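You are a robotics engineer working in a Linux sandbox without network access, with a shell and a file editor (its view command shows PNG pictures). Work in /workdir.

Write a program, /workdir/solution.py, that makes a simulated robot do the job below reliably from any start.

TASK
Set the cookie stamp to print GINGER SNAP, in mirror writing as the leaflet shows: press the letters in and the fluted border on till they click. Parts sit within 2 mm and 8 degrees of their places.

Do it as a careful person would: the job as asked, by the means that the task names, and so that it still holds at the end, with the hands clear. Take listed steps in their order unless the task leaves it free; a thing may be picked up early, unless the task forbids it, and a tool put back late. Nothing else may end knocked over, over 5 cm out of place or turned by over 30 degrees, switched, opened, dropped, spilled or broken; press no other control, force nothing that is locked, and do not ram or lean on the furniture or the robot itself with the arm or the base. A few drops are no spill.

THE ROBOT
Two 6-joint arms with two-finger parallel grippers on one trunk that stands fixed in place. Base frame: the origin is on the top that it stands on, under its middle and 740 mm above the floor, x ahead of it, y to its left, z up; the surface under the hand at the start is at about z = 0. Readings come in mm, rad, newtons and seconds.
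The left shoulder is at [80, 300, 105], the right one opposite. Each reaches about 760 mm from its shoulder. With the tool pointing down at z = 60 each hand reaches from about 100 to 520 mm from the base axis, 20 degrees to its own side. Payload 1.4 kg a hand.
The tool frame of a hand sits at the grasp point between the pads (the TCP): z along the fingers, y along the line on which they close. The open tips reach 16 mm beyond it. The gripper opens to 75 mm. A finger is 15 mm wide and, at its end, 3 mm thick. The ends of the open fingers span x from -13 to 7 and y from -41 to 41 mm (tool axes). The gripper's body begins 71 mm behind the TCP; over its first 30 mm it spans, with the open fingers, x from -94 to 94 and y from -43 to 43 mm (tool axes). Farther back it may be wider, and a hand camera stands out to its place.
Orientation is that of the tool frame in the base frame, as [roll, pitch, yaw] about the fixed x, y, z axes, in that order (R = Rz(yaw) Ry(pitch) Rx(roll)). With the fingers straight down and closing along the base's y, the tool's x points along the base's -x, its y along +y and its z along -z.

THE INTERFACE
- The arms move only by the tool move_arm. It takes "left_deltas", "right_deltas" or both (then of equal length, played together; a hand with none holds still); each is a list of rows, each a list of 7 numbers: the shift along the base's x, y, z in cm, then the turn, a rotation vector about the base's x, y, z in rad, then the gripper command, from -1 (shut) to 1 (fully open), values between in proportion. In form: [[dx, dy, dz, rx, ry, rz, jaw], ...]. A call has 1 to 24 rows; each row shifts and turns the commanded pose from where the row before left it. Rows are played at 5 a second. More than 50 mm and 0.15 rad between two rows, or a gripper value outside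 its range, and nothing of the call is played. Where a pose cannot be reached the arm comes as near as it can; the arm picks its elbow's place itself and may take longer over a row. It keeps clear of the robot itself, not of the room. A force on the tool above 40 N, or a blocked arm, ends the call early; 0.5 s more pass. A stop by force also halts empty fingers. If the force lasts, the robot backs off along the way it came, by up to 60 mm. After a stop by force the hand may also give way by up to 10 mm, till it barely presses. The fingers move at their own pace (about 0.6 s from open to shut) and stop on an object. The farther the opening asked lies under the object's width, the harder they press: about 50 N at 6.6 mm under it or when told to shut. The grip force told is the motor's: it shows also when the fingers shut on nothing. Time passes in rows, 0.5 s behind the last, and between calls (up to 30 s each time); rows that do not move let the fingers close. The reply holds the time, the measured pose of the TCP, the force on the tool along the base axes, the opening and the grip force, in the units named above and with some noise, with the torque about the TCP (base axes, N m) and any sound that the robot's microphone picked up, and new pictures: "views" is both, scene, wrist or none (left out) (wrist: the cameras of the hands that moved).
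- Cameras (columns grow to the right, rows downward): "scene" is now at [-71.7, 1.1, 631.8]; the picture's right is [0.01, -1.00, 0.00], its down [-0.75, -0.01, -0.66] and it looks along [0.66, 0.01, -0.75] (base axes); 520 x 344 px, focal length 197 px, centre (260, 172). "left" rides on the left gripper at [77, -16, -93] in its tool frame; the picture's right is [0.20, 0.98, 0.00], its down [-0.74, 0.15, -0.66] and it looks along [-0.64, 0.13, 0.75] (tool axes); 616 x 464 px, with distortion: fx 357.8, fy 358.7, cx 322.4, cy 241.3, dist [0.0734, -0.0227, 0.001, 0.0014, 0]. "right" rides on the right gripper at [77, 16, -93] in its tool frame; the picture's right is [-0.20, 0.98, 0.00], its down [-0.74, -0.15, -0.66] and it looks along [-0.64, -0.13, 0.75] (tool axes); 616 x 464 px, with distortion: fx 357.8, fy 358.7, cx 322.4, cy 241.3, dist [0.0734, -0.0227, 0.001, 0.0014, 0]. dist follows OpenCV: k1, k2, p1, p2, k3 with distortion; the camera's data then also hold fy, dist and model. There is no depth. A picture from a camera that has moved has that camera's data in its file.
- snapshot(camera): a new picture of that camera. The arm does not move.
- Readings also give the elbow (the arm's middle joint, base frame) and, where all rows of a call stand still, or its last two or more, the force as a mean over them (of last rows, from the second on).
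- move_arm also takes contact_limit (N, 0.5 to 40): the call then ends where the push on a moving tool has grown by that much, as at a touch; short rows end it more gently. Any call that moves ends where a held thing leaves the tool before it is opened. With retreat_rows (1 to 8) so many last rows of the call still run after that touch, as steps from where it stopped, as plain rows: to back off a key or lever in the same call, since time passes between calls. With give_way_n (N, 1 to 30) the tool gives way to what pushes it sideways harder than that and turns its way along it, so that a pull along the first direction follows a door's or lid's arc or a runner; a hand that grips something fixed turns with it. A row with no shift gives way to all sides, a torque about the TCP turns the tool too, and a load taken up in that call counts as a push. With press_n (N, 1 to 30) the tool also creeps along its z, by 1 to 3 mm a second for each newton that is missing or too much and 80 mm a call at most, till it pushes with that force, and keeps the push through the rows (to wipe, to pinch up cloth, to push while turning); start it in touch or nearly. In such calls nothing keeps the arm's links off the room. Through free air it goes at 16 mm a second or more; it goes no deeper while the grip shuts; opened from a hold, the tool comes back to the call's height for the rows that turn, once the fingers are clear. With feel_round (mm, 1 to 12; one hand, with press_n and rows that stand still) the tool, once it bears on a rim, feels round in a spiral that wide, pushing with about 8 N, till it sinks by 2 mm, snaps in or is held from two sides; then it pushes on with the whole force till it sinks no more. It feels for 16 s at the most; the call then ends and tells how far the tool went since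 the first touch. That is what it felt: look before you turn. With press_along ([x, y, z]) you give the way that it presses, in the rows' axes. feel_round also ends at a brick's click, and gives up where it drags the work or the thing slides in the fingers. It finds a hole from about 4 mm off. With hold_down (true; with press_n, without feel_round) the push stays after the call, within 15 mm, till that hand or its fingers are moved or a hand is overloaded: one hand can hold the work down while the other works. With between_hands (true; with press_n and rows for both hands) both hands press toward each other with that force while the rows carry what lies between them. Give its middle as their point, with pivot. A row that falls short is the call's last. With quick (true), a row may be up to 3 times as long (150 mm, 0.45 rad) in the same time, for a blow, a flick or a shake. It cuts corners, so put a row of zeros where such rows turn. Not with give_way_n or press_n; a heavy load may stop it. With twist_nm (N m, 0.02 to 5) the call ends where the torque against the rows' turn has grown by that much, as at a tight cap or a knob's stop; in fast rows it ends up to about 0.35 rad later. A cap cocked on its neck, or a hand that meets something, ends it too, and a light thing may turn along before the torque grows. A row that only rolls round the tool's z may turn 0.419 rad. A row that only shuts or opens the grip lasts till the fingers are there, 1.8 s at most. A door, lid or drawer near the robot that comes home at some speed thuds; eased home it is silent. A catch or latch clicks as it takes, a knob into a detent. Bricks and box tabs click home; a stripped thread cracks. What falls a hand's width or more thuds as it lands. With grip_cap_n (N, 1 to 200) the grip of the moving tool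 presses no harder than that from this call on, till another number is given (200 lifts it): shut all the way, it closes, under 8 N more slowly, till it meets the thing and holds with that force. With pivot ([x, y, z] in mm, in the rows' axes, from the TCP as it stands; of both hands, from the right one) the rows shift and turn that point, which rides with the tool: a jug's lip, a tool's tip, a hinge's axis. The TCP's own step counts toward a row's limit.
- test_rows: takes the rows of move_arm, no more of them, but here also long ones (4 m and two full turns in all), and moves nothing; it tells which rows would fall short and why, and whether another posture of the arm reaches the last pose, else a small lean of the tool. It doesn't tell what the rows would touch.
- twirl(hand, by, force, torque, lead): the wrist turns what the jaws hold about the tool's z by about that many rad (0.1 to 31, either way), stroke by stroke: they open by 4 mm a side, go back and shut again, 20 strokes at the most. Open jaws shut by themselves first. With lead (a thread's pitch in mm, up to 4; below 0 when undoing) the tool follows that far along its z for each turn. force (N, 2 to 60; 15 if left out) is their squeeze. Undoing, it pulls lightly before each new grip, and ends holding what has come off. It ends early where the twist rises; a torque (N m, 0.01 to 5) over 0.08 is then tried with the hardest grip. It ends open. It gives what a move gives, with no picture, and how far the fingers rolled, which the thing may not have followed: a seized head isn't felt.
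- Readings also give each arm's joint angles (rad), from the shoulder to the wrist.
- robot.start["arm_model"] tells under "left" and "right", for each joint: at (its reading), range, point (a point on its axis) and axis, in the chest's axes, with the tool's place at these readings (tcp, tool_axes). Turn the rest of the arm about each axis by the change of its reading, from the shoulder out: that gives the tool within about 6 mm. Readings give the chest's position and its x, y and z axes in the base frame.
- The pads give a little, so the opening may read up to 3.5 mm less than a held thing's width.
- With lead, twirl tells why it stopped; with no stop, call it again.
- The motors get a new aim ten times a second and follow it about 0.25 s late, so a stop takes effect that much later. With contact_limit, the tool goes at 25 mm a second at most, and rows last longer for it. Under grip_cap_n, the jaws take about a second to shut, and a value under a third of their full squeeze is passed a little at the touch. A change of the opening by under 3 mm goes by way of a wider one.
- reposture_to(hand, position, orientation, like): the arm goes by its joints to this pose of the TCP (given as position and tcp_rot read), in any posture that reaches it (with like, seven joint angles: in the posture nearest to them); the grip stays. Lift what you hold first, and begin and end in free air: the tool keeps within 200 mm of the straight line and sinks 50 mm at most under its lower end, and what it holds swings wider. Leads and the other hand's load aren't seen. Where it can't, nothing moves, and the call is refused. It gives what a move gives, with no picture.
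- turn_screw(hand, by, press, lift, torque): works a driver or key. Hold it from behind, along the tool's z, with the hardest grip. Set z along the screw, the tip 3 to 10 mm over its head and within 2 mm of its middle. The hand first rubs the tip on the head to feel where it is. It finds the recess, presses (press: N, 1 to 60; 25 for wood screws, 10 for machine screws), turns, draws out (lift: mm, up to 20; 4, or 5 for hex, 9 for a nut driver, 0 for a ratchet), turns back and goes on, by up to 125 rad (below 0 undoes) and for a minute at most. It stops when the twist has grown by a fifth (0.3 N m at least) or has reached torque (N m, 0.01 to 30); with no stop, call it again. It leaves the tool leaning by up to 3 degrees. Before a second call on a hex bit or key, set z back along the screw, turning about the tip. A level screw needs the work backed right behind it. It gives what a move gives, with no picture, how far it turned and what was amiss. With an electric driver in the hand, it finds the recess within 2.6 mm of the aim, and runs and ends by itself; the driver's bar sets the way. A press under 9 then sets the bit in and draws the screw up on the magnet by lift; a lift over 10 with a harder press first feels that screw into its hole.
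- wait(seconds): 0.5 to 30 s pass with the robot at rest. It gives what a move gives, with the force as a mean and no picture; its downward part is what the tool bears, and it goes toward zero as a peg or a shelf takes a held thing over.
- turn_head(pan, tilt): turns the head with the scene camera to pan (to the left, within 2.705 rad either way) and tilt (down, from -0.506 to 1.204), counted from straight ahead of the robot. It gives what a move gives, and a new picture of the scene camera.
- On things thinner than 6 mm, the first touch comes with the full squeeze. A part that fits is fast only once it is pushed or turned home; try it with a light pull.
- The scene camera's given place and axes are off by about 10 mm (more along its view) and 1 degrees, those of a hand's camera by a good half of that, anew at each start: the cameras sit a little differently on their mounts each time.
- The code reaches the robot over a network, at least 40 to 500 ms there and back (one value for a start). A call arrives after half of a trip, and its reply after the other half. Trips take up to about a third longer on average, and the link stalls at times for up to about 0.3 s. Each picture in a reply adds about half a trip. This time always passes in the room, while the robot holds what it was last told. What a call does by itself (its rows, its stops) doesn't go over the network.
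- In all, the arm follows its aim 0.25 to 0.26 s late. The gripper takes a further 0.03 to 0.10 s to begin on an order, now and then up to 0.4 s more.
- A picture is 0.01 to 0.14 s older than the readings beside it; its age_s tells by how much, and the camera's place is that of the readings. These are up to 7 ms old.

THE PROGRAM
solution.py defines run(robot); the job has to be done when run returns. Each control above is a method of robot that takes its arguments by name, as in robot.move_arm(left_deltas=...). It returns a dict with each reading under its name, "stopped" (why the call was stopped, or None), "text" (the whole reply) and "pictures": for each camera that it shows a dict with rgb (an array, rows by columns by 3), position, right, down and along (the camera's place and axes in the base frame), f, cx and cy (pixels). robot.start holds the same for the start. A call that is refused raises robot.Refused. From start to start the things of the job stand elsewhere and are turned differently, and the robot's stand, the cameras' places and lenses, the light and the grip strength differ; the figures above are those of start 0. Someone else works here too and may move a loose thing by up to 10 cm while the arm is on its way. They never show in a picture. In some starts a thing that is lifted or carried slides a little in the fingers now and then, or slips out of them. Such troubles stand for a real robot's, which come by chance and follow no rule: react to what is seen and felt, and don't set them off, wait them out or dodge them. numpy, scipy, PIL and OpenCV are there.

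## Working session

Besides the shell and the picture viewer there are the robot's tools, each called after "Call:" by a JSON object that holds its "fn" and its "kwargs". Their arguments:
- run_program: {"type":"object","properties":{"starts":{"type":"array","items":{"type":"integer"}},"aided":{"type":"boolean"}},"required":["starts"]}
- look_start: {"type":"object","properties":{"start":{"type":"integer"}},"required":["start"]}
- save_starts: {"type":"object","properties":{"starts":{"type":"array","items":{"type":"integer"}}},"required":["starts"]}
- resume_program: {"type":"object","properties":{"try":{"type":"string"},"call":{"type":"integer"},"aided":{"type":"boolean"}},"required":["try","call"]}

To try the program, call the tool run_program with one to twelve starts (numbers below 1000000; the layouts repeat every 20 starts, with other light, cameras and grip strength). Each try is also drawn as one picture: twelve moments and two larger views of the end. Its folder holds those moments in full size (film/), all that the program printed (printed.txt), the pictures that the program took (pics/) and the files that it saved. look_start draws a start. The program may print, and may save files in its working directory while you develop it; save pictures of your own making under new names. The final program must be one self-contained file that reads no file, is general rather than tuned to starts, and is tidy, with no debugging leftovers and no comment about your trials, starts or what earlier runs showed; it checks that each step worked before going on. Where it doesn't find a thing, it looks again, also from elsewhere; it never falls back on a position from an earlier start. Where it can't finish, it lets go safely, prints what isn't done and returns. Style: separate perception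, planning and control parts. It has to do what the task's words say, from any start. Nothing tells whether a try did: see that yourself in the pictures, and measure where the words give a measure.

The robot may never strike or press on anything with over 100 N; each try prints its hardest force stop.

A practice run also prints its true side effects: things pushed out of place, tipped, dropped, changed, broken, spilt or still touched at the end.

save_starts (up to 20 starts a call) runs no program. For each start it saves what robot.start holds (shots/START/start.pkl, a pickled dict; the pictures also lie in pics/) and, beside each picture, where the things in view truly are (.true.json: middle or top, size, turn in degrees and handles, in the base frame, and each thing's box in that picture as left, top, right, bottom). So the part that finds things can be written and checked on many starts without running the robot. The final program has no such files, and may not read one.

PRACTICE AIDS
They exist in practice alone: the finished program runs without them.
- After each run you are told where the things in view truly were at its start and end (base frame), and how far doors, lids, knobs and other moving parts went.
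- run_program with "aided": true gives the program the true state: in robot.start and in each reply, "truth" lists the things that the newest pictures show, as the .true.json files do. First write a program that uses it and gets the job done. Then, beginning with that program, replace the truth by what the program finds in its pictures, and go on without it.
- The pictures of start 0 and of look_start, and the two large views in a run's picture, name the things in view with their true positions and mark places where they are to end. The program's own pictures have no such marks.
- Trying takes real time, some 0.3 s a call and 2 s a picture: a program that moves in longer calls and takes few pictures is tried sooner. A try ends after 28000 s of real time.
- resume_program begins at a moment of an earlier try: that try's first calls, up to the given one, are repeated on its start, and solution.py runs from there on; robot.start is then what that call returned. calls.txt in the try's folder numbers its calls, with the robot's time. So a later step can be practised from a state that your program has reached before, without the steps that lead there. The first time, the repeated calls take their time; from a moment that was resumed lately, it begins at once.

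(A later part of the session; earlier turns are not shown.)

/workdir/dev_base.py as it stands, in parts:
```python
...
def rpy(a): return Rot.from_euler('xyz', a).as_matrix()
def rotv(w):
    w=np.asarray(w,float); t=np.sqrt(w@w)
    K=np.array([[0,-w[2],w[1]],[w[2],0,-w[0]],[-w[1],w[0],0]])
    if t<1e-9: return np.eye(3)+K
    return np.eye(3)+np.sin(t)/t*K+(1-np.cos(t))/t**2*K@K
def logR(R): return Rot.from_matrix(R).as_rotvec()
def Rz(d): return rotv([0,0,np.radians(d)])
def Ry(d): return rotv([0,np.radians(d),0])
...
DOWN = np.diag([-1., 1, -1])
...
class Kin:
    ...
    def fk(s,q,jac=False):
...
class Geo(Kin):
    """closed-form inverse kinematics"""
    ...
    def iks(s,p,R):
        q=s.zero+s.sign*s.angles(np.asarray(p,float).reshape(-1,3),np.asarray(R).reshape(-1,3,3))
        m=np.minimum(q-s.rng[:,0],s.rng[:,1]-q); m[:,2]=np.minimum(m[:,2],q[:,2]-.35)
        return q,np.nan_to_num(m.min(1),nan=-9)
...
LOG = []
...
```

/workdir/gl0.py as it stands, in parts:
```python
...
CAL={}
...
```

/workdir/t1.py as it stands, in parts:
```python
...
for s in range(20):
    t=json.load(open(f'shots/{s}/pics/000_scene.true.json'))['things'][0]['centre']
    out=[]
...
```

```bash
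cd /workdir; cat em1.py gl0.py sheet.py zoom.py; sed -n 127,200p solution.py; cat shots/0/pics/000_scene.true.json | head -c 3000; ls shots/0/pics
```

```text
from vis0 import *
from scipy.optimize import least_squares
np.set_printoptions(suppress=True,linewidth=200,precision=2)
O=[o for o in pickle.load(open('tmp/stobs.pkl','rb')) if o['good']>150]
keys=sorted(set((o['s'],o['h']) for o in O)); K={k:Geo(pickle.load(open(f'shots/{k[0]}/start.pkl','rb')),k[1]) for k in keys}
for o in O:
    k=K[o['s'],o['h']]; tr=o['tr']; o['S']=T(Rz(tr['yaw']+90),tr['centre'][:2]+[34]); o['q']=q=k.iks(o['tool'][:3,3],o['tool'][:3,:3])[0][0]
    p,R,Jm,P=k.fk(q,True); c=p+R@[-35,0,-100]; o['lever']=np.array([np.cross(c-P[i],[0,0,-1])@Jm[3:,i] for i in range(6)])
def run(mountsig,basesig,flex,gain,glob):
    def f(z,pri=True):
        g=z[:12]; r=[]
        for o in O:
            i=keys.index((o['s'],o['h'])); y=z[12+24*i:36+24*i]; k=K[keys[i]]
            q=o['q']+y[:6]+g[6:]*o['lever']/300*flex+y[18:]*gain*(o['q']-k.at); p,R=k.fk(q)
            tool=twist(y[12:18]*basesig)@T(R,p)@twist(g[:6]*glob); cam=tool@o['mount']@twist(y[6:12]*mountsig)
            E=inv(o['S'])@cam@o['M']; r.append(np.r_[E[:3,3],np.degrees(logR(E[:3,:3]))*3])
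        r=np.array(r)
        if not pri: return r
        return np.r_[r.ravel(),g*.01,(z[12:].reshape(-1,24)*np.r_[[20]*6,[1]*18]).ravel()*.5]
    z=np.zeros(12+24*len(keys))
    for _ in range(3):
        r=f(z); Jm=np.array([(f(z+1e-5*e)-r)/1e-5 for e in np.eye(len(z))]).T; z=z-np.linalg.lstsq(Jm,r,rcond=None)[0]
    r=f(z,False); print('rms',np.sqrt((r**2).mean(0))/[1,1,1,3,3,3],'glob',z[:3],np.degrees(z[3:12]))
    return z
m0=np.zeros(6); m1=np.array([2,2,2,.01,.01,.01]); b1=np.array([5,5,5,.01,.01,.01])
run(m0,m0,0,0,0); run(m0,m0,0,0,1); run(m0,m0,1,0,1); z=run(m1,m0,1,0,0); print(z[12:].reshape(-1,24)[:,6:12]*m1*[1,1,1,57,57,57]); z=run(m0,b1,1,0,1);print(z[12:].reshape(-1,24)[:,12:18]*b1*[1,1,1,57,57,57]); z=run(m0,m0,1,.02,1)
from vis0 import *
from scipy.optimize import least_squares
V,FX=pickle.load(open('tmp/fing.pkl','rb'))
O=[o for o in pickle.load(open('tmp/stobs.pkl','rb')) if o['good']>150]
keys=sorted(set((o['s'],o['h']) for o in O)); K={k:Geo(pickle.load(open(f'shots/{k[0]}/start.pkl','rb')),k[1]) for k in keys}
CAL={}
def truetool(key,tool,y):
    k=K[key]; q=k.iks(tool[:3,3],tool[:3,:3])[0][0]; p,R=k.fk(q+y[:6]); return twist(y[6:])@T(R,p)
for key in keys:
    oo=[o for o in O if (o['s'],o['h'])==key]
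    def f(y):
        r=[]
        for o in oo:
            tr=o['tr']; E=inv(T(Rz(tr['yaw']+90),tr['centre'][:2]+[34]))@truetool(key,o['tool'],y)@o['mount']@o['M']; r+=list(np.r_[E[:3,3],np.degrees(logR(E[:3,:3]))*3])
        return np.r_[r,y/np.r_[[.05]*6,5,5,5,.01,.01,.01]]
    CAL[key]=least_squares(f,np.zeros(12),x_scale='jac').x
L=[]
for s,d in ((1,'004_start1'),(1,'006_start1'),(8,'006_start8'),(14,'006_start14')):
    for h,tag,o in pickle.load(open(f'runs/{d}/log.pkl','rb')):
        if h not in o.get('pictures',{}): continue
        v=View(o['pictures'][h]); v.rgb=v.rgb.astype(np.uint8); cam=truetool((s,h),T(rpy(o[h+'_tcp_rot']),o[h+'_position']),CAL[s,h])@T(camR(h),camP(h))@twist(FX[s,h])
        for t in o['truth']:
            if t['size'][0]==16:
                M=inv(cam)@T(Rz(t['yaw']),np.array(t['centre'])-[0,0,13]); X=ap(M,[0,0,26]); 
                if X[2]<50: continue
                uv=v.proj(X); e=inv(M)[:3,3]-[0,0,26]
                if 30<uv[0]<586 and 30<uv[1]<330 and np.linalg.norm(X)<230:
                    L.append(dict(n=t['name'][7].upper(),v=v,M=M,d=np.linalg.norm(X),ang=np.degrees(np.arccos(e[2]/np.linalg.norm(e))),key=(s,h),w=o[h+'_grip_width'],uv=uv))
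pickle.dump(L,open('tmp/letobs.pkl','wb'))
from sheet import sheet
ims=[]
for n in 'GINERSAP':
    c=sorted([l for l in L if l['n']==n and (l['uv'][1]<190)],key=lambda l:l['d']+2*l['ang'])[:3]; print(n,len([l for l in L if l['n']==n]),[(int(l['d']),int(l['ang'])) for l in c])
    for l in (c*3)[:3]:
        s=1/10;N=150; A=np.array([[s,0,-s*N],[0,-s,s*N],[0,0,26],[0,0,1]]); H=l['v'].K@l['M'][:3]@A
        im=cv2.warpPerspective(l['v'].rgb,H,(2*N,2*N),flags=cv2.WARP_INVERSE_MAP|cv2.INTER_CUBIC)[:,:,::-1].copy()
        for a in range(-10,11,2):
            for b in range(-10,11,2): cv2.circle(im,(N+a*10,N+b*10),1 if a or b else 3,(0,255,0),-1)
        ims.append(im)
sheet(ims,'tmp/a.png',6)
import sys,cv2,numpy as np,glob,os
def sheet(files,out,cols=3,scale=1.0,rot=False):
    ims=[]
    for f in files:
        im=cv2.imread(f) if isinstance(f,str) else f
        if rot: im=im[::-1,::-1].copy()
        if scale!=1: im=cv2.resize(im,None,fx=scale,fy=scale,interpolation=cv2.INTER_AREA if scale<1 else cv2.INTER_CUBIC)
        if isinstance(f,str): cv2.putText(im,os.path.basename(f)[:-4],(4,16),0,0.55,(0,255,0),2)
        ims.append(im)
    h=max(i.shape[0] for i in ims);w=max(i.shape[1] for i in ims)
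    rows=(len(ims)+cols-1)//cols
    g=np.zeros((rows*h,cols*w,3),np.uint8)
    for k,im in enumerate(ims): g[k//cols*h:k//cols*h+im.shape[0],k%cols*w:k%cols*w+im.shape[1]]=im
    cv2.imwrite(out,g)
if __name__=='__main__':
    out=sys.argv[1];cols=int(sys.argv[2]);scale=float(sys.argv[3]);rot=sys.argv[4]=='r'
    sheet(sys.argv[5:],out,cols,scale,rot)
import cv2,numpy as np
def zoom(im,x0,y0,x1,y1,k,grid=0,gamma=1):
    if isinstance(im,str): im=cv2.imread(im)
    c=cv2.resize(im[y0:y1,x0:x1],None,fx=k,fy=k,interpolation=cv2.INTER_CUBIC)
    if gamma!=1: c=(255*(c/255.)**gamma).astype(np.uint8)
    if grid:
        for x in range((x0//grid+1)*grid,x1,grid):
            X=int((x-x0+.5)*k); cv2.line(c,(X,0),(X,8),(0,255,0),1); cv2.putText(c,str(x),(X+2,18),0,.4,(0,255,0),1)
        for y in range((y0//grid+1)*grid,y1,grid):
            Y=int((y-y0+.5)*k); cv2.line(c,(0,Y),(8,Y),(0,255,0),1); cv2.putText(c,str(y),(10,Y+4),0,.4,(0,255,0),1)
    return c
    return T
def run(robot):
    T = things(robot.start); rng = np.random.default_rng(int(T['stamp']['centre'][0]+T['stamp']['centre'][1]))
    st = np.array(T['stamp']['centre']) + [0, 0, 17]; leaf = T['stamp leaflet']['centre']
    for h, sg in (('left', 1), ('right', -1)):
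        A = Arm(robot, h); home = A.q
        A.go([280, sg * 200, 140], DOWN)
        Q = []
        for i in range(12):
            q, ang, R = A.views(st, rng.uniform(175, 260), 190, 85, leaf); q = q[ang < 55]
            if len(q): Q.append(q[rng.integers(len(q))])
        while Q:
            i = int(np.argmin([np.abs(q - A.q).max() for q in Q])); A.goq(Q.pop(i), 'wrist', 'stamp')
        for n, t in T.items():
            if t['size'][0] == 16 and (t['centre'][1] > 0) == (sg > 0):
                for d in (150, 170):
                    q, ang, R = A.views(np.array(t['centre']) + [0, 0, 13], d, 170, 65, leaf)
                    if len(q):
                        i = np.argmin((ang if d == 150 else np.abs(ang - 45)) + 8 * np.abs(q - A.q).max(1)); A.goq(q[i], 'wrist', 'letter ' + n)
        if sg < 0:
            for want in (10, 30, 50):
                q, ang, R = A.views(np.array(T['fluted border']['centre']), 210, 170, 75, leaf)
                i = np.argmin(np.abs(ang - want) + 8 * np.abs(q - A.q).max(1)); A.goq(q[i], 'wrist', 'border')
        A.go([250, sg * 150, 140], DOWN)
        A.go([220, sg * 90, 110], Rz(-sg * 90) @ Ry(25) @ DOWN, 'wrist', 'fingers')
        for w in (50, 25, 0): A.grip(w, 'wrist')
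        A.jaw = 1
        A.go([250, sg * 150, 140], DOWN)
        A.go([150, sg * 500, 140], Rz(sg * 70) @ DOWN, 'both', 'parked')
    pickle.dump(LOG, open('log.pkl', 'wb')); print('real', time.time() - T0)
{"time_s": 0.0, "things": [{"name": "cookie stamp block", "centre": [395.0, 90.0, 17.0], "size": [160.0, 100.0, 34.0], "yaw": -90.0, "tilt": 0, "foot_top_z": [0.0, 34.0], "box": [218, 176, 261, 199]}, {"name": "letter g block", "centre": [367.0, 236.0, 13.0], "size": [16.0, 20.0, 26.0], "yaw": -83.0, "tilt": 0, "foot_top_z": [0.0, 26.0], "box": [199, 188, 205, 196]}, {"name": "letter i block", "centre": [318.0, -293.0, 17.0], "size": [16.0, 20.0, 26.0], "yaw": 42.0, "tilt": 0, "foot_top_z": [4.0, 30.0], "box": [338, 201, 347, 209]}, {"name": "letter n block", "centre": [482.0, 233.0, 13.0], "size": [16.0, 20.0, 26.0], "yaw": -96.0, "tilt": 0, "foot_top_z": [0.0, 26.0], "box": [206, 167, 211, 174]}, {"name": "letter g block", "centre": [512.0, -5.0, 13.0], "size": [16.0, 20.0, 26.0], "yaw": 21.0, "tilt": 0, "foot_top_z": [0.0, 26.0], "box": [262, 162, 267, 169]}, {"name": "letter e block", "centre": [307.0, 190.0, 13.0], "size": [16.0, 20.0, 26.0], "yaw": 29.0, "tilt": 0, "foot_top_z": [0.0, 26.0], "box": [208, 202, 215, 210]}, {"name": "letter r block", "centre": [325.0, -142.0, 17.0], "size": [16.0, 20.0, 26.0], "yaw": -141.0, "tilt": 0, "foot_top_z": [4.0, 30.0], "box": [298, 199, 305, 207]}, {"name": "letter s block", "centre": [462.0, 373.0, 17.0], "size": [16.0, 20.0, 26.0], "yaw": 142.0, "tilt": 0, "foot_top_z": [4.0, 30.0], "box": [171, 169, 177, 176]}, {"name": "letter n block", "centre": [217.0, -187.0, 17.0], "size": [16.0, 20.0, 26.0], "yaw": 14.0, "tilt": 0, "foot_top_z": [4.0, 30.0], "box": [314, 227, 323, 235]}, {"name": "letter a block", "centre": [516.0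, 43.0, 13.0], "size": [16.0, 20.0, 26.0], "yaw": 37.0, "tilt": 0, "foot_top_z": [0.0, 26.0], "box": [250, 161, 256, 168]}, {"name": "letter p block", "centre": [539.0, 348.0, 13.0], "size": [16.0, 20.0, 26.0], "yaw": -19.0, "tilt": 0, "foot_top_z": [0.0, 26.0], "box": [182, 156, 188, 163]}, {"name": "fluted border", "centre": [400.0, -175.0, 18.0], "size": [140.0, 78.0, 28.0], "yaw": -77.0, "tilt": 0, "foot_top_z": [4.0, 32.0], "box": [287, 174, 329, 199]}, {"name": "letter pan", "centre": [365.0, 385.0, 6.0], "size": [240.0, 300.0, 12.0], "yaw": -90.0, "tilt": 0, "foot_top_z": [0.0, 12.0], "box": [115, 164, 202, 230]}, {"name": "border pan", "centre": [337.0, -190.0, 6.0], "size": [240.0, 300.0, 12.0], "yaw": -81.0, "tilt": 0, "foot_top_z": [0.0, 12.0], "box": [275, 168, 361, 245]}, {"name": "cookie stamp leaflet", "centre": [658.0, 173.0, 133.0], "size": [420.0, 193.0, 265.0], "yaw": -89.0, "tilt": 0, "foot_top_z": [0.0, 265.0], "box": [169, 86, 273, 159]}]}000_left.json
000_left.png
000_left.true.json
000_right.json
000_right.png
000_right.true.json
000_scene.json
000_scene.png
000_scene.true.json
```

View /workdir/start0/pics/000_scene.png

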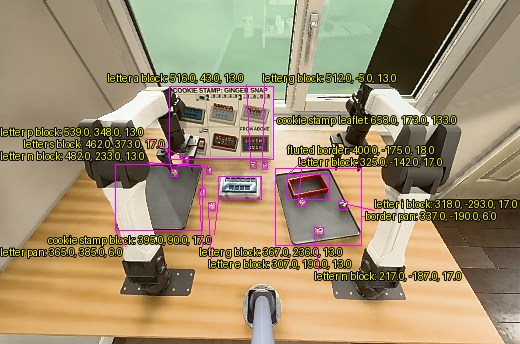

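```bash
cd /workdir; time python gl0.py
```

```text
G 12 [(190, 16), (204, 12), (160, 38)]
I 6 [(178, 25), (163, 33), (224, 23)]
N 11 [(205, 15), (163, 36), (210, 22)]
E 5 [(121, 18), (209, 18), (209, 18)]
R 4 [(156, 41), (180, 40), (173, 48)]
S 10 [(199, 23), (190, 28), (156, 49)]
A 8 [(163, 48), (223, 28), (193, 53)]
P 8 [(159, 48), (161, 49), (165, 48)]
real	0m4.090s
user	0m4.501s
sys	0m0.209s
```

View /workdir/tmp/a.png

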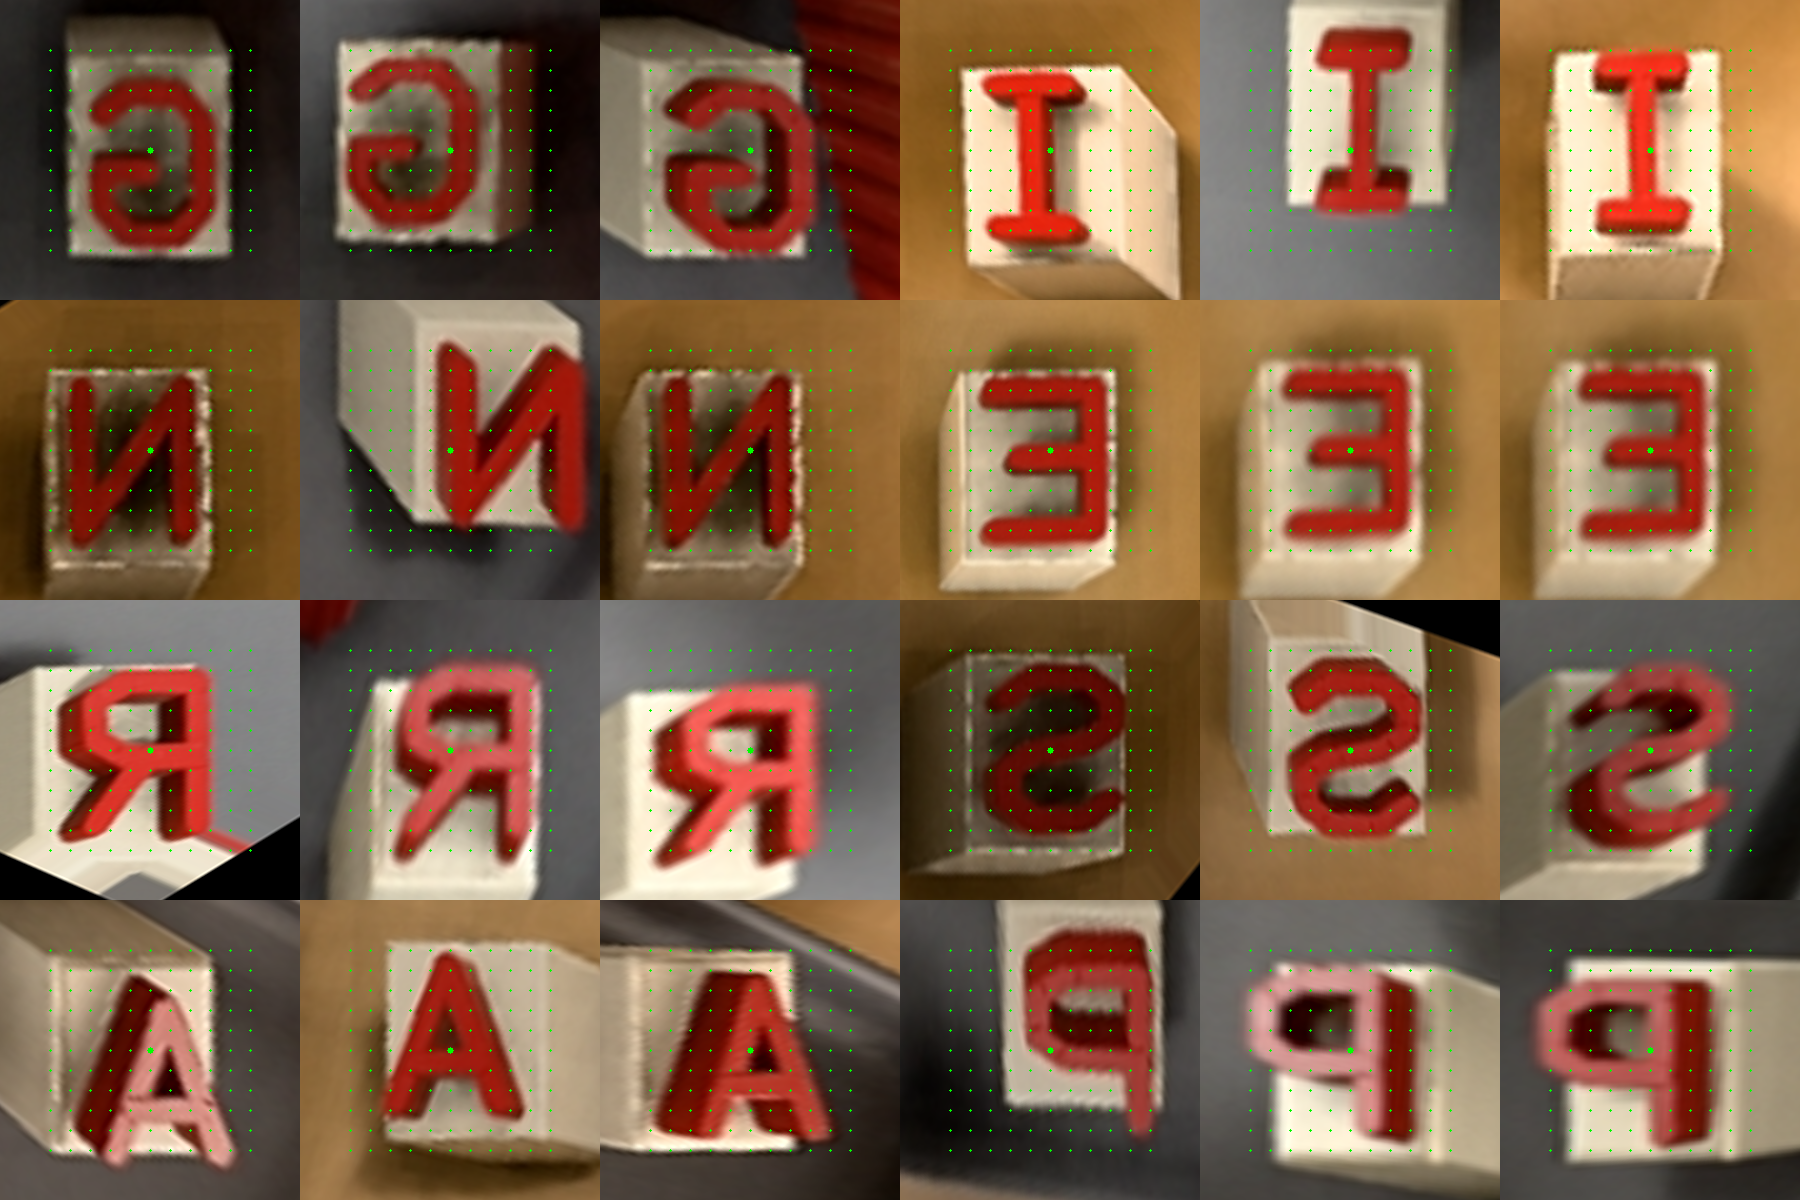

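```bash
cd /workdir; cat > cal0.py <<'E'
exec(open('gl0.py').read().split("L=[]")[0])
np.set_printoptions(suppress=True,linewidth=200,precision=4)
print({k:np.round(v,4).tolist() for k,v in CAL.items()})
pickle.dump(CAL,open('tmp/cal.pkl','wb'))
for s in (1,8,14):
    print(s,[(t['name'].replace('letter ','').replace(' block',''),t['centre'],t['yaw']) for t in json.load(open(f'shots/{s}/pics/000_scene.true.json'))['things']])
E
python cal0.py
```

```text
{(1, 'left'): [-0.0131, -0.0062, 0.0117, -0.0028, -0.0457, 0.0264, 2.3167, 5.1844, -5.2918, 0.0117, -0.0089, -0.001], (1, 'right'): [-0.0071, 0.009, -0.001, 0.0141, 0.0002, 0.0176, 0.7474, -2.1559, -4.3634, -0.0174, -0.0142, 0.0], (8, 'left'): [0.006, 0.0099, 0.0206, -0.0113, 0.0314, -0.0608, 3.3121, -3.6152, -3.0975, 0.0083, -0.0241, -0.005], (8, 'right'): [-0.0105, -0.0041, 0.0171, 0.0207, -0.0447, -0.0032, 9.4878, -7.1946, -4.3963, -0.0104, -0.0082, 0.0091], (14, 'left'): [-0.0178, -0.0098, 0.0252, 0.0019, -0.032, -0.0106, 3.072, 2.4754, 0.1652, 0.0145, 0.0018, -0.0024], (14, 'right'): [0.0098, -0.0013, 0.0352, -0.0423, 0.0311, 0.0911, -1.6447, -2.1777, 2.8376, -0.0103, -0.0118, -0.0021]}
1 [('cookie stamp', [345.0, 40.0, 17.0], -90.0), ('g', [299.0, 172.0, 13.0], 89.0), ('i', [466.0, -9.0, 13.0], -100.0), ('n', [390.0, 395.0, 17.0], -140.0), ('g', [170.0, -74.0, 13.0], -111.0), ('e', [230.0, 179.0, 13.0], -12.0), ('r', [343.0, -364.0, 17.0], -50.0), ('s', [352.0, 288.0, 17.0], -68.0), ('n', [431.0, -62.0, 13.0], -39.0), ('a', [394.0, 206.0, 13.0], -86.0), ('p', [394.0, 434.0, 17.0], -173.0), ('fluted border', [398.0, -264.0, 18.0], -87.0), ('border pan', [333.0, -267.0, 6.0], -91.0), ('pan', [300.0, 376.0, 6.0], -94.0), ('cookie stamp leaflet', [603.0, 54.0, 133.0], -90.0)]
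8 [('cookie stamp', [371.0, -1.0, 17.0], -87.0), ('g', [375.0, 292.0, 17.0], -15.0), ('i', [417.0, -113.0, 13.0], -114.0), ('n', [395.0, 155.0, 13.0], -124.0), ('g', [163.0, -311.0, 17.0], -97.0), ('e', [485.0, 162.0, 13.0], -145.0), ('s', [389.0, 359.0, 17.0], -54.0), ('n', [466.0, -42.0, 13.0], -99.0), ('a', [408.0, 401.0, 17.0], 27.0), ('p', [284.0, 110.0, 13.0], 139.0), ('fluted border', [319.0, -290.0, 18.0], 99.0), ('pan', [315.0, 305.0, 6.0], -90.0), ('border pan', [298.0, -327.0, 6.0], -96.0), ('cookie stamp leaflet', [619.0, 18.0, 133.0], -91.0)]
14 [('cookie stamp', [345.0, -10.0, 17.0], -90.0), ('g', [219.0, 58.0, 13.0], -175.0), ('i', [196.0, -296.0, 17.0], 114.0), ('n', [324.0, 386.0, 17.0], 124.0), ('g', [302.0, -262.0, 17.0], -4.0), ('e', [509.0, 271.0, 13.0], -62.0), ('r', [247.0, -365.0, 17.0], -54.0), ('s', [353.0, 114.0, 13.0], 64.0), ('n', [433.0, -133.0, 13.0], -125.0), ('a', [465.0, -23.0, 13.0], -169.0), ('p', [417.0, 225.0, 17.0], 100.0), ('fluted border', [370.0, -286.0, 18.0], -83.0), ('border pan', [305.0, -294.0, 6.0], -87.0), ('pan', [304.0, 297.0, 6.0], -89.0), ('cookie stamp leaflet', [593.0, -62.0, 133.0], -91.0)]
```

```bash
cd /workdir; cat > exp_base.py <<'E'
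def T(R=np.eye(3),p=(0,0,0)):
    M=np.eye(4); M[:3,:3]=R; M[:3,3]=p; return M
inv=np.linalg.inv
def twist(x): return T(rotv(x[3:]),x[:3])
np.set_printoptions(suppress=True,linewidth=200,precision=1)
CAL={'left': [-0.0178, -0.0098, 0.0252, 0.0019, -0.032, -0.0106, 3.072, 2.4754, 0.1652, 0.0145, 0.0018, -0.0024], 'right': [0.0098, -0.0013, 0.0352, -0.0423, 0.0311, 0.0911, -1.6447, -2.1777, 2.8376, -0.0103, -0.0118, -0.0021]}
SK=('text','pictures','truth','clock','chest position','chest axes','head pan, tilt','stopped')
class C:
    def __init__(s,robot,h,st=None):
        s.r,s.h=robot,h; s.k=Geo(st or robot.start,h); s.o=robot.start; s.jaw=s.o[h+'_grip_width']/37.5-1; s.y=np.array(CAL[h]); s.cmd=s.read; s.n=0
    @property
    def read(s): return T(rpy(s.o[s.h+'_tcp_rot']),s.o[s.h+'_position'])
    def q(s,M): return s.k.iks(M[:3,3],M[:3,:3])[0][0]
    def F(s,q): p,R=s.k.fk(q); return T(R,p)
    @property
    def true(s): return twist(s.y[6:])@s.F(s.q(s.read)+s.y[:6])
    def nominal(s,M): return s.F(s.q(inv(twist(s.y[6:]))@M)-s.y[:6])
    def rows(s,rows,tag='',**kw):
        while rows:
            k=dict(kw)
            if len(rows)>24: k.pop('views',0)
            o=s.r.move_arm(**{s.h+'_deltas':[[float(x) for x in r] for r in rows[:24]]},**k)
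            for r in rows[:24]: s.cmd=T(rotv(r[3:6])@s.cmd[:3,:3],s.cmd[:3,3]+np.array(r[:3])*10)
            rows=rows[24:]
        s.o=o
        extra={k:v for k,v in o.items() if not(k.startswith(('left_','right_')) or k in SK or 'allow a turn' in k)}
        print(len(LOG),tag,'true',s.true[:3,3],'cmd-read',s.cmd[:3,3]-s.read[:3,3],np.degrees(logR(s.cmd[:3,:3]@s.read[:3,:3].T)),'F',o[s.h+'_contact_force'],'w',o[s.h+'_grip_width'],o[s.h+'_gripper_force'],'t',o['clock'],o['stopped'] or '',extra or '')
        if o['stopped'] or 'press_n' in kw: s.cmd=s.read
        LOG.append((s.h,tag,o)); return o
    def go(s,M,tag='',n=1,still=1,**kw):
        q0=s.q(s.cmd); q=s.q(s.nominal(M))
        while True:
            P=[s.F(q0+(q-q0)*i/n) for i in range(n+1)]
            rows=[list((b[:3,3]-a[:3,3])/10)+list(logR(b[:3,:3]@a[:3,:3].T))+[s.jaw] for a,b in zip(P,P[1:])]
            if all(np.linalg.norm(r[:3])<4.8 and np.linalg.norm(r[3:6])<.145 for r in rows): break
            n+=1
        return s.rows(rows+[[0]*6+[s.jaw]]*still,tag,**kw)
    def shift(s,d,tag='',n=1,still=0,**kw): return s.rows([list(np.array(d)/10/n)+[0,0,0,s.jaw]]*n+[[0]*6+[s.jaw]]*still,tag,**kw)
    def grip(s,mm,**kw):
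        s.jaw=mm/37.5-1; return s.rows([[0]*6+[s.jaw]]*2,'grip %g'%mm,**kw)
def show(o,*names):
    for t in o.get('truth',[]):
        if any(n in t['name'] for n in names): print('   ',t['name'],t['centre'],t['yaw'],t['tilt'])
E
cat > e1.py <<'E'
def run(robot):
    A=C(robot,'left')
    def P(x,y,z,yaw,tau=0): return T(Rz(yaw)@Ry(-tau)@DOWN,[x,y,z])
    A.jaw=45/37.5-1
    A.go(P(353,114,100,-116),'over')
    o=A.go(P(353,114,55,-116),'near',2,views='wrist'); show(o,'letter s','stamp block')
    o=A.go(P(353,114,32,-116),'down',2,views='wrist'); show(o,'letter s')
    o=A.grip(0,views='wrist'); show(o,'letter s')
    o=A.go(P(353,114,90,-116),'lift',2,views='wrist'); show(o,'letter s')
    o=A.go(P(326,-40,90,-90),'carry',views='wrist'); show(o,'letter s','stamp block')
    o=A.go(P(326,-40,70,-90),'hover',2,views='wrist'); show(o,'letter s','stamp block')
    for i in range(12):
        o=A.shift([0,0,-1.5],'step',1,2,views='wrist' if i%2 else 'none'); show(o,'letter s')
        if o['left_contact_force'][2]>20: break
    print(o['text'])
    pickle.dump(LOG,open('log.pkl','wb'))
E
cat dev_base.py exp_base.py e1.py > solution.py
```

```text
(no output)
```

Call:
{"fn": "run_program", "kwargs": {"starts": [14], "aided": true}}

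```text
start 14: the program ran to its end; ended at 33 s after 19 calls; force stops 0; side effects: stamp letter is still touched; picture: runs/007_start14/film.png
truly, at the start (base frame, mm): cookie stamp block middle [345.0, -10.0, 17.0], turned -90.0 degrees; letter g block middle [219.0, 58.0, 13.0], turned -175.0 degrees; letter i block middle [196.0, -296.0, 17.0], turned 114.0 degrees; letter n block middle [324.0, 386.0, 17.0], turned 124.0 degrees; letter g block middle [302.0, -262.0, 17.0], turned -4.0 degrees; letter e block middle [509.0, 271.0, 13.0], turned -62.0 degrees; letter r block middle [247.0, -365.0, 17.0], turned -54.0 degrees; letter s block middle [353.0, 114.0, 13.0], turned 64.0 degrees; letter n block middle [433.0, -133.0, 13.0], turned -125.0 degrees; letter a block middle [465.0, -23.0, 13.0], turned -169.0 degrees; letter p block middle [417.0, 225.0, 17.0], turned 100.0 degrees; fluted border middle [370.0, -286.0, 18.0], turned -83.0 degrees; border pan middle [305.0, -294.0, 6.0], turned -87.0 degrees; letter pan middle [304.0, 297.0, 6.0], turned -89.0 degrees; cookie stamp leaflet middle [593.0, -62.0, 133.0], turned -91.0 degrees
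truly, at the end (base frame, mm): cookie stamp block middle [345.0, -10.0, 17.0], turned -90.0 degrees; letter g block middle [219.0, 58.0, 13.0], turned -175.0 degrees; letter i block middle [196.0, -296.0, 17.0], turned 114.0 degrees; letter n block middle [324.0, 386.0, 17.0], turned 124.0 degrees; letter g block middle [302.0, -262.0, 17.0], turned -4.0 degrees; letter r block middle [247.0, -365.0, 17.0], turned -54.0 degrees; letter s block middle [326.0, -40.0, 37.0], turned 89.0 degrees; letter n block middle [433.0, -133.0, 13.0], turned -125.0 degrees; letter a block middle [465.0, -23.0, 13.0], turned -169.0 degrees; fluted border middle [370.0, -286.0, 18.0], turned -83.0 degrees; border pan middle [305.0, -294.0, 6.0], turned -87.0 degrees; cookie stamp leaflet middle [593.0, -62.0, 133.0], turned -91.0 degrees; letter pan middle [304.0, 297.0, 6.0], turned -89.0 degrees
 64.7] cmd-read [-0.3  1.5  0.9] [-0.1 -0.5  0.6] F [1.5, -2.8, 0.6] w 18.6 57.6 t 18.8  
    letter s block [326.0, -40.0, 43.0] 89.0 1
10 step true [326.3 -41.5  62.3] cmd-read [-0.3  1.6  1.8] [-0.  -0.5  0.5] F [2.2, -3.6, 1.1] w 18.6 58.2 t 20.2  
    letter s block [326.0, -40.0, 40.0] 89.0 1
11 step true [326.1 -41.5  60.7] cmd-read [-0.1  1.6  1.8] [ 0.  -0.4  0.5] F [2.5, -4.1, 0.8] w 18.6 58.2 t 21.8  
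    letter s block [326.0, -40.0, 39.0] 89.0 1
12 step true [325.8 -41.5  59.9] cmd-read [0.2 1.7 1.1] [ 0.  -0.4  0.6] F [1.8, -3.4, 1.0] w 18.6 57.5 t 23.2  
    letter s block [326.0, -40.0, 38.0] 89.0 1
13 step true [326.1 -41.3  59.7] cmd-read [-0.2  1.5 -0.2] [ 0.  -0.4  0.5] F [0.6, -1.9, -0.4] w 18.6 57.9 t 24.8  
    letter s block [326.0, -40.0, 38.0] 89.0 1
14 step true [326.6 -41.   58.3] cmd-read [-0.7  1.2 -0.3] [ 0.3 -0.3  0.5] F [1.7, -3.8, 2.8] w 18.6 57.8 t 26.2  {'heard': 'snap'}
    letter s block [326.0, -40.0, 37.0] 89.0 1
15 step true [326.1 -41.4  58. ] cmd-read [-0.2  1.6 -1.5] [ 0.3 -0.2  0.5] F [2.2, -3.9, 4.6] w 18.6 58.3 t 27.8  
    letter s block [326.0, -40.0, 37.0] 89.0 1
16 step true [326.  -41.6  57.7] cmd-read [-0.1  1.8 -2.7] [ 0.3 -0.2  0.5] F [1.6, -2.8, 5.9] w 18.6 57.5 t 29.3  
    letter s block [326.0, -40.0, 37.0] 89.0 1
17 step true [326.  -41.1  57.2] cmd-read [-0.1  1.4 -3.7] [0.6 0.  0.5] F [2.2, -3.7, 8.5] w 18.6 57.6 t 30.9  
    letter s block [326.0, -40.0, 37.0] 89.0 0
18 step true [326.2 -40.8  56.8] cmd-read [-0.3  1.1 -4.9] [0.7 0.2 0.5] F [1.5, -3.4, 11.5] w 18.6 58.5 t 32.3  
    letter s block [326.0, -40.0, 37.0] 89.0 0
clock: 32.3
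left_position: [324.1, -48.1, 60.2]
left_tcp_rot: [3.101, 0.023, 1.558]
left_contact_force: [1.5, -3.4, 11.5]
left_mean force: [1.67, -3.63, 10.74]
left_ft_torque: [-0.02, 0.19, -0.04]
left_grip_width: 18.6
left_gripper_force: 58.5
left_joint angles: [0.986, 0.806, 0.0, 0.949, 1.342, 1.592, -0.597]
left_elbow: [175.4, 122.3, 288.0]
right_position: [399.9, -297.2, 130.6]
right_tcp_rot: [3.132, 0.009, -3.133]
right_contact_force: [0.3, 0.3, 0.7]
right_mean force: [0.29, 0.14, 0.0]
right_ft_torque: [0.0, -0.04, 0.03]
right_grip_width: 75.1
right_gripper_force: 0.1
right_joint angles: [0.005, 0.433, 0.0, 1.271, 1.428, 1.562, -0.003]
right_elbow: [191.8, -298.1, 344.8]
left joints allow a turn about the tool's z of: [1.396, -2.793]
chest position: [-0.1, 0.1, 105.0]
chest axes: [[1.0, 0.0, 0.0001], [0.0, 1.0, 0.0], [-0.0001, 0.0, 1.0]]
head pan, tilt: [-0.03, 1.056]
```

```bash
cd /workdir; head -24 runs/007_start14/printed.txt; ls runs/007_start14/pics; python sheet.py tmp/a.png 3 1 r runs/007_start14/pics/00[1-9]_left.png
```

```text
0 over true [352.1 113.6  98.7] cmd-read [1.  0.1 1.4] [ 0.1 -0.8 -0.9] F [0.6, -0.2, -0.3] w 44.9 0.1 t 3.9  
1 near true [350.7 113.9  56.6] cmd-read [ 2.3 -0.1 -1.6] [ 0.2 -0.6 -0.6] F [0.9, 0.6, 1.1] w 44.9 0.1 t 5.3  
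    cookie stamp block [345.0, -10.0, 17.0] -90.0 0
    letter s block [353.0, 114.0, 13.0] 64.0 0
2 down true [351.6 113.9  33.1] cmd-read [ 1.5 -0.1 -1. ] [ 0.3 -0.4 -0.6] F [0.1, 0.2, 0.2] w 44.9 0.2 t 7.0  
    letter s block [353.0, 114.0, 13.0] 64.0 0
3 grip 0 true [352.  113.6  33. ] cmd-read [ 1.1  0.2 -1. ] [ 0.  -0.2 -0.5] F [0.8, -0.2, 4.3] w 18.6 58.4 t 8.7  
    letter s block [354.0, 114.0, 13.0] 64.0 1
4 lift true [353.6 113.1  86.9] cmd-read [-0.6  0.9  3.1] [ 0.2 -0.1 -0.5] F [0.8, -0.7, -1.0] w 18.6 57.8 t 10.3  
    letter s block [355.0, 113.0, 66.0] 64.0 1
5 carry true [328.5 -43.1  90.6] cmd-read [-2.5  3.  -0.6] [0.7 0.  1.1] F [-2.1, 3.4, -1.2] w 18.6 57.5 t 12.4  
    cookie stamp block [345.0, -10.0, 17.0] -90.0 0
    letter s block [327.0, -42.0, 70.0] 88.0 1
6 hover true [325.6 -40.3  68.6] cmd-read [0.5 0.2 1.5] [-0.5 -0.8  0.8] F [2.4, -3.7, 0.4] w 18.6 57.7 t 14.1  
    cookie stamp block [345.0, -10.0, 17.0] -90.0 0
    letter s block [325.0, -39.0, 47.0] 89.0 1
7 step true [325.9 -41.2  67.2] cmd-read [0.1 1.1 1.4] [-0.1 -0.6  0.6] F [3.2, -3.1, 1.1] w 18.6 58.3 t 15.7  
    letter s block [325.0, -39.0, 45.0] 89.0 1
8 step true [325.9 -41.5  66.7] cmd-read [0.1 1.4 0.4] [-0.1 -0.5  0.6] F [2.1, -3.4, 3.3] w 18.6 58.5 t 17.1  
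    letter s block [326.0, -40.0, 45.0] 89.0 1
9 step true [326.3 -41.5  64.7] cmd-read [-0.3  1.5  0.9] [-0.1 -0.5  0.6] F [1.5, -2.8, 0.6] w 18.6 57.6 t 18.8  
    letter s block [326.0, -40.0, 43.0] 89.0 1
10 step true [326.3 -41.5  62.3] cmd-read [-0.3  1.6  1.8] [-0.  -0.5  0.5] F [2.2, -3.6, 1.1] w 18.6 58.2 t 20.2  
    letter s block [326.0, -40.0, 40.0] 89.0 1
000_left.json
000_left.png
000_right.json
000_right.png
000_scene.json
000_scene.png
002_left.json
002_left.png
004_left.json
004_left.png
005_left.json
005_left.png
006_left.json
006_left.png
008_left.json
008_left.png
009_left.json
009_left.png
012_left.json
012_left.png
014_left.json
014_left.png
017_left.json
017_left.png
019_left.json
019_left.png
022_left.json
022_left.png
024_left.json
024_left.png
```

View /workdir/tmp/a.png

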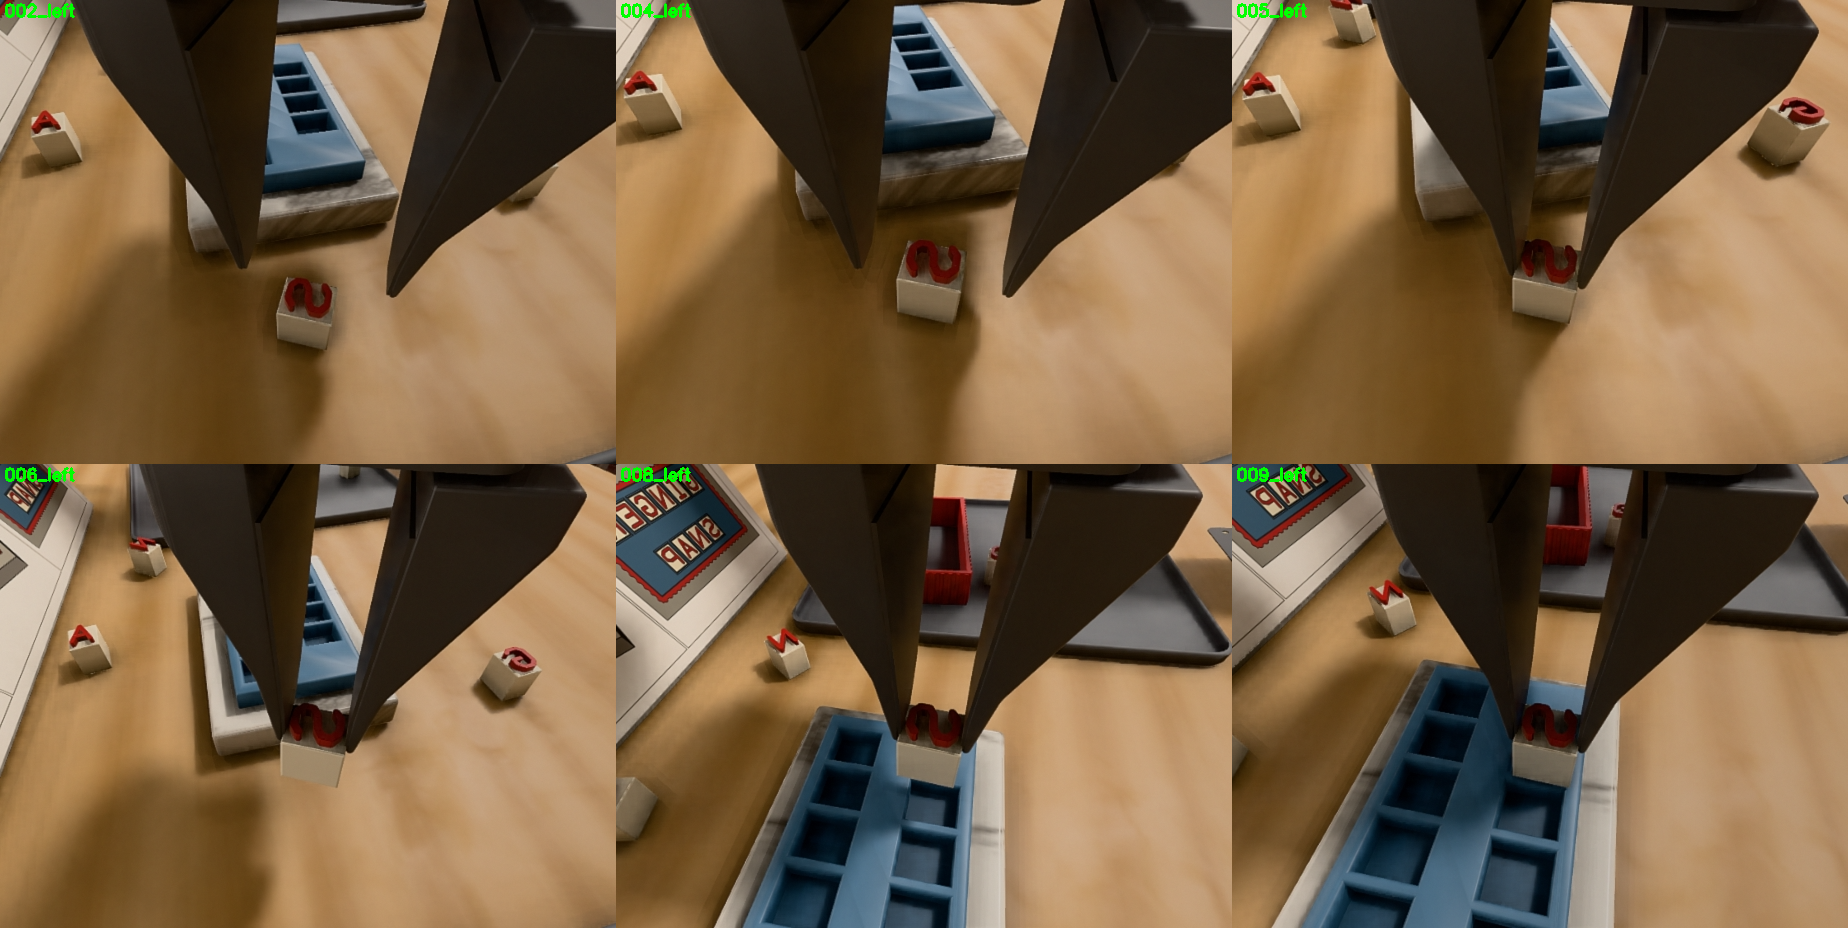

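```bash
cd /workdir; cat > e1.py <<'E'
def run(robot):
    A=C(robot,'left')
    def P(x,y,z,yaw,tau=0): return T(Rz(yaw)@Ry(-tau)@DOWN,[x,y,z])
    A.jaw=45/37.5-1
    A.go(P(353,114,100,-116),'over')
    o=A.go(P(353,114,55,-116),'near',2)
    o=A.go(P(353,114,32,-116),'down',2)
    o=A.grip(0)
    o=A.go(P(353,114,90,-116),'lift',2)
    o=A.go(P(326,-40,90,-90),'carry')
    for dx,dy,yaw in ((0,0,0),(1.5,0,0),(2.5,0,0),(4,0,0),(0,1.5,0),(0,2.5,0),(0,4,0),(0,0,4),(0,0,8),(0,0,14)):
        print('---',dx,dy,yaw)
        A.go(P(326+dx,-40.5+dy,78,-89+yaw),'up',1)
        o=A.go(P(326+dx,-40.5+dy,70,-89+yaw),'hover',2,views='wrist'); show(o,'letter s')
        o=A.shift([0,0,-8],'step',4,2,views='wrist'); show(o,'letter s','stamp block')
    A.go(P(326,-40.5,78,-89),'up',1)
    A.go(P(326,-40.5,70,-89),'hover',2)
    o=A.shift([0,0,-20],'in',8,0,contact_limit=12)
    o=A.shift([0,0,0],'rest',1,1,views='wrist'); show(o,'letter s','stamp block')
    for i in range(4):
        o=A.shift([0,0,3],'pull',1,2,views='wrist'); show(o,'letter s','stamp block')
    pickle.dump(LOG,open('log.pkl','wb'))
E
cat dev_base.py exp_base.py e1.py > solution.py
```

```text
(no output)
```

Call:
{"fn": "run_program", "kwargs": {"starts": [14], "aided": true}}

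```text
start 14: the program ran to its end; ended at 76 s after 44 calls; force stops 0; side effects: stamp letter is still touched; picture: runs/008_start14/film.png
truly, at the start (base frame, mm): cookie stamp block middle [345.0, -10.0, 17.0], turned -90.0 degrees; letter g block middle [219.0, 58.0, 13.0], turned -175.0 degrees; letter i block middle [196.0, -296.0, 17.0], turned 114.0 degrees; letter n block middle [324.0, 386.0, 17.0], turned 124.0 degrees; letter g block middle [302.0, -262.0, 17.0], turned -4.0 degrees; letter e block middle [509.0, 271.0, 13.0], turned -62.0 degrees; letter r block middle [247.0, -365.0, 17.0], turned -54.0 degrees; letter s block middle [353.0, 114.0, 13.0], turned 64.0 degrees; letter n block middle [433.0, -133.0, 13.0], turned -125.0 degrees; letter a block middle [465.0, -23.0, 13.0], turned -169.0 degrees; letter p block middle [417.0, 225.0, 17.0], turned 100.0 degrees; fluted border middle [370.0, -286.0, 18.0], turned -83.0 degrees; border pan middle [305.0, -294.0, 6.0], turned -87.0 degrees; letter pan middle [304.0, 297.0, 6.0], turned -89.0 degrees; cookie stamp leaflet middle [593.0, -62.0, 133.0], turned -91.0 degrees
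truly, at the end (base frame, mm): cookie stamp block middle [345.0, -10.0, 17.0], turned -90.0 degrees; letter g block middle [219.0, 58.0, 13.0], turned -175.0 degrees; letter i block middle [196.0, -296.0, 17.0], turned 114.0 degrees; letter n block middle [324.0, 386.0, 17.0], turned 124.0 degrees; letter g block middle [302.0, -262.0, 17.0], turned -4.0 degrees; letter r block middle [247.0, -365.0, 17.0], turned -54.0 degrees; letter s block middle [327.0, -40.0, 58.0], turned 91.0 degrees; letter n block middle [433.0, -133.0, 13.0], turned -125.0 degrees; letter a block middle [465.0, -23.0, 13.0], turned -169.0 degrees; fluted border middle [370.0, -286.0, 18.0], turned -83.0 degrees; border pan middle [305.0, -294.0, 6.0], turned -87.0 degrees; cookie stamp leaflet middle [593.0, -62.0, 133.0], turned -91.0 degrees; letter pan middle [304.0, 297.0, 6.0], turned -89.0 degrees
6.0, -39.0, 52.0] 98.0 1
32 step true [326.4 -39.2  65.9] cmd-read [-0.5 -1.3 -3.9] [-0.2  0.1  0.4] F [0.6, -3.5, 10.1] w 18.6 58.3 t 57.0  
    cookie stamp block [345.0, -10.0, 17.0] -90.0 0
    letter s block [326.0, -38.0, 46.0] 98.0 1
--- 0 0 14
33 up true [327.5 -41.5  79.1] cmd-read [-1.5  1.  -1.1] [-0.   0.4  0.3] F [-1.5, 1.3, -0.6] w 18.6 57.9 t 58.6  
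34 hover true [327.6 -40.6  70.4] cmd-read [-1.6  0.  -0.4] [-0.4  0.1  0.2] F [0.2, -2.3, 0.5] w 18.6 58.0 t 60.1  
    letter s block [326.0, -39.0, 50.0] 105.0 1
35 step true [326.6 -39.   66. ] cmd-read [-0.7 -1.4 -4. ] [-0.3  0.1  0.2] F [1.5, -3.2, 9.8] w 18.6 57.9 t 62.3  
    cookie stamp block [345.0, -10.0, 17.0] -90.0 0
    letter s block [326.0, -38.0, 46.0] 105.0 1
36 up true [326.5 -41.1  74.9] cmd-read [-0.5  0.6  3.1] [-0.2  0.2 -0.9] F [1.2, -1.5, 0.1] w 18.6 57.7 t 63.9  
37 hover true [325.4 -39.1  67.9] cmd-read [ 0.6 -1.5  2.3] [-0.8 -0.2 -0.8] F [1.9, -3.1, 2.0] w 18.6 58.0 t 65.3  
38 in true [326.8 -39.3  66.8] cmd-read [ -0.8  -1.2 -16.8] [-0.4  0.6 -0.6] F [-2.5, 3.8, -0.3] w 18.6 58.0 t 67.5 stopped in row 6 (left hand): the force on the tool changed by as much as was asked; the commanded pose now lies on the row's line, as far along as the tool got {'stopped in row 6 (left hand)': "the force on the tool changed by as much as was asked; the commanded pose now lies on the row's line, as far along as the tool got"}
39 rest true [327.4 -41.   66.9] cmd-read [-0.6  1.7 -0.1] [ 0.5 -0.1  0. ] F [-1.3, 2.6, 0.1] w 18.6 58.2 t 68.7  
    cookie stamp block [345.0, -10.0, 17.0] -90.0 0
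    letter s block [327.0, -40.0, 46.0] 91.0 1
40 pull true [327.5 -41.2  70.4] cmd-read [-0.6  1.8 -0.6] [ 0.4 -0.   0. ] F [-1.0, 1.7, 0.6] w 18.6 57.8 t 70.3  
    cookie stamp block [345.0, -10.0, 17.0] -90.0 0
    letter s block [328.0, -40.0, 50.0] 91.0 1
41 pull true [327.2 -41.2  72.6] cmd-read [-0.3  1.7  0.2] [ 0.4 -0.   0.1] F [-1.9, 3.2, -0.9] w 18.6 58.3 t 72.0  
    cookie stamp block [345.0, -10.0, 17.0] -90.0 0
    letter s block [327.0, -39.0, 52.0] 91.0 1
42 pull true [327.2 -41.3  76.3] cmd-read [-0.3  1.7 -0.5] [ 0.4 -0.   0.1] F [-1.7, 3.4, 0.1] w 18.6 57.7 t 73.6  
    cookie stamp block [345.0, -10.0, 17.0] -90.0 0
    letter s block [327.0, -40.0, 56.0] 91.0 1
43 pull true [327.6 -41.2  78.2] cmd-read [-0.6  1.6  0.6] [ 0.4 -0.   0.1] F [-2.2, 4.0, -1.4] w 18.6 57.6 t 75.2  
    cookie stamp block [345.0, -10.0, 17.0] -90.0 0
    letter s block [327.0, -40.0, 58.0] 91.0 1
```

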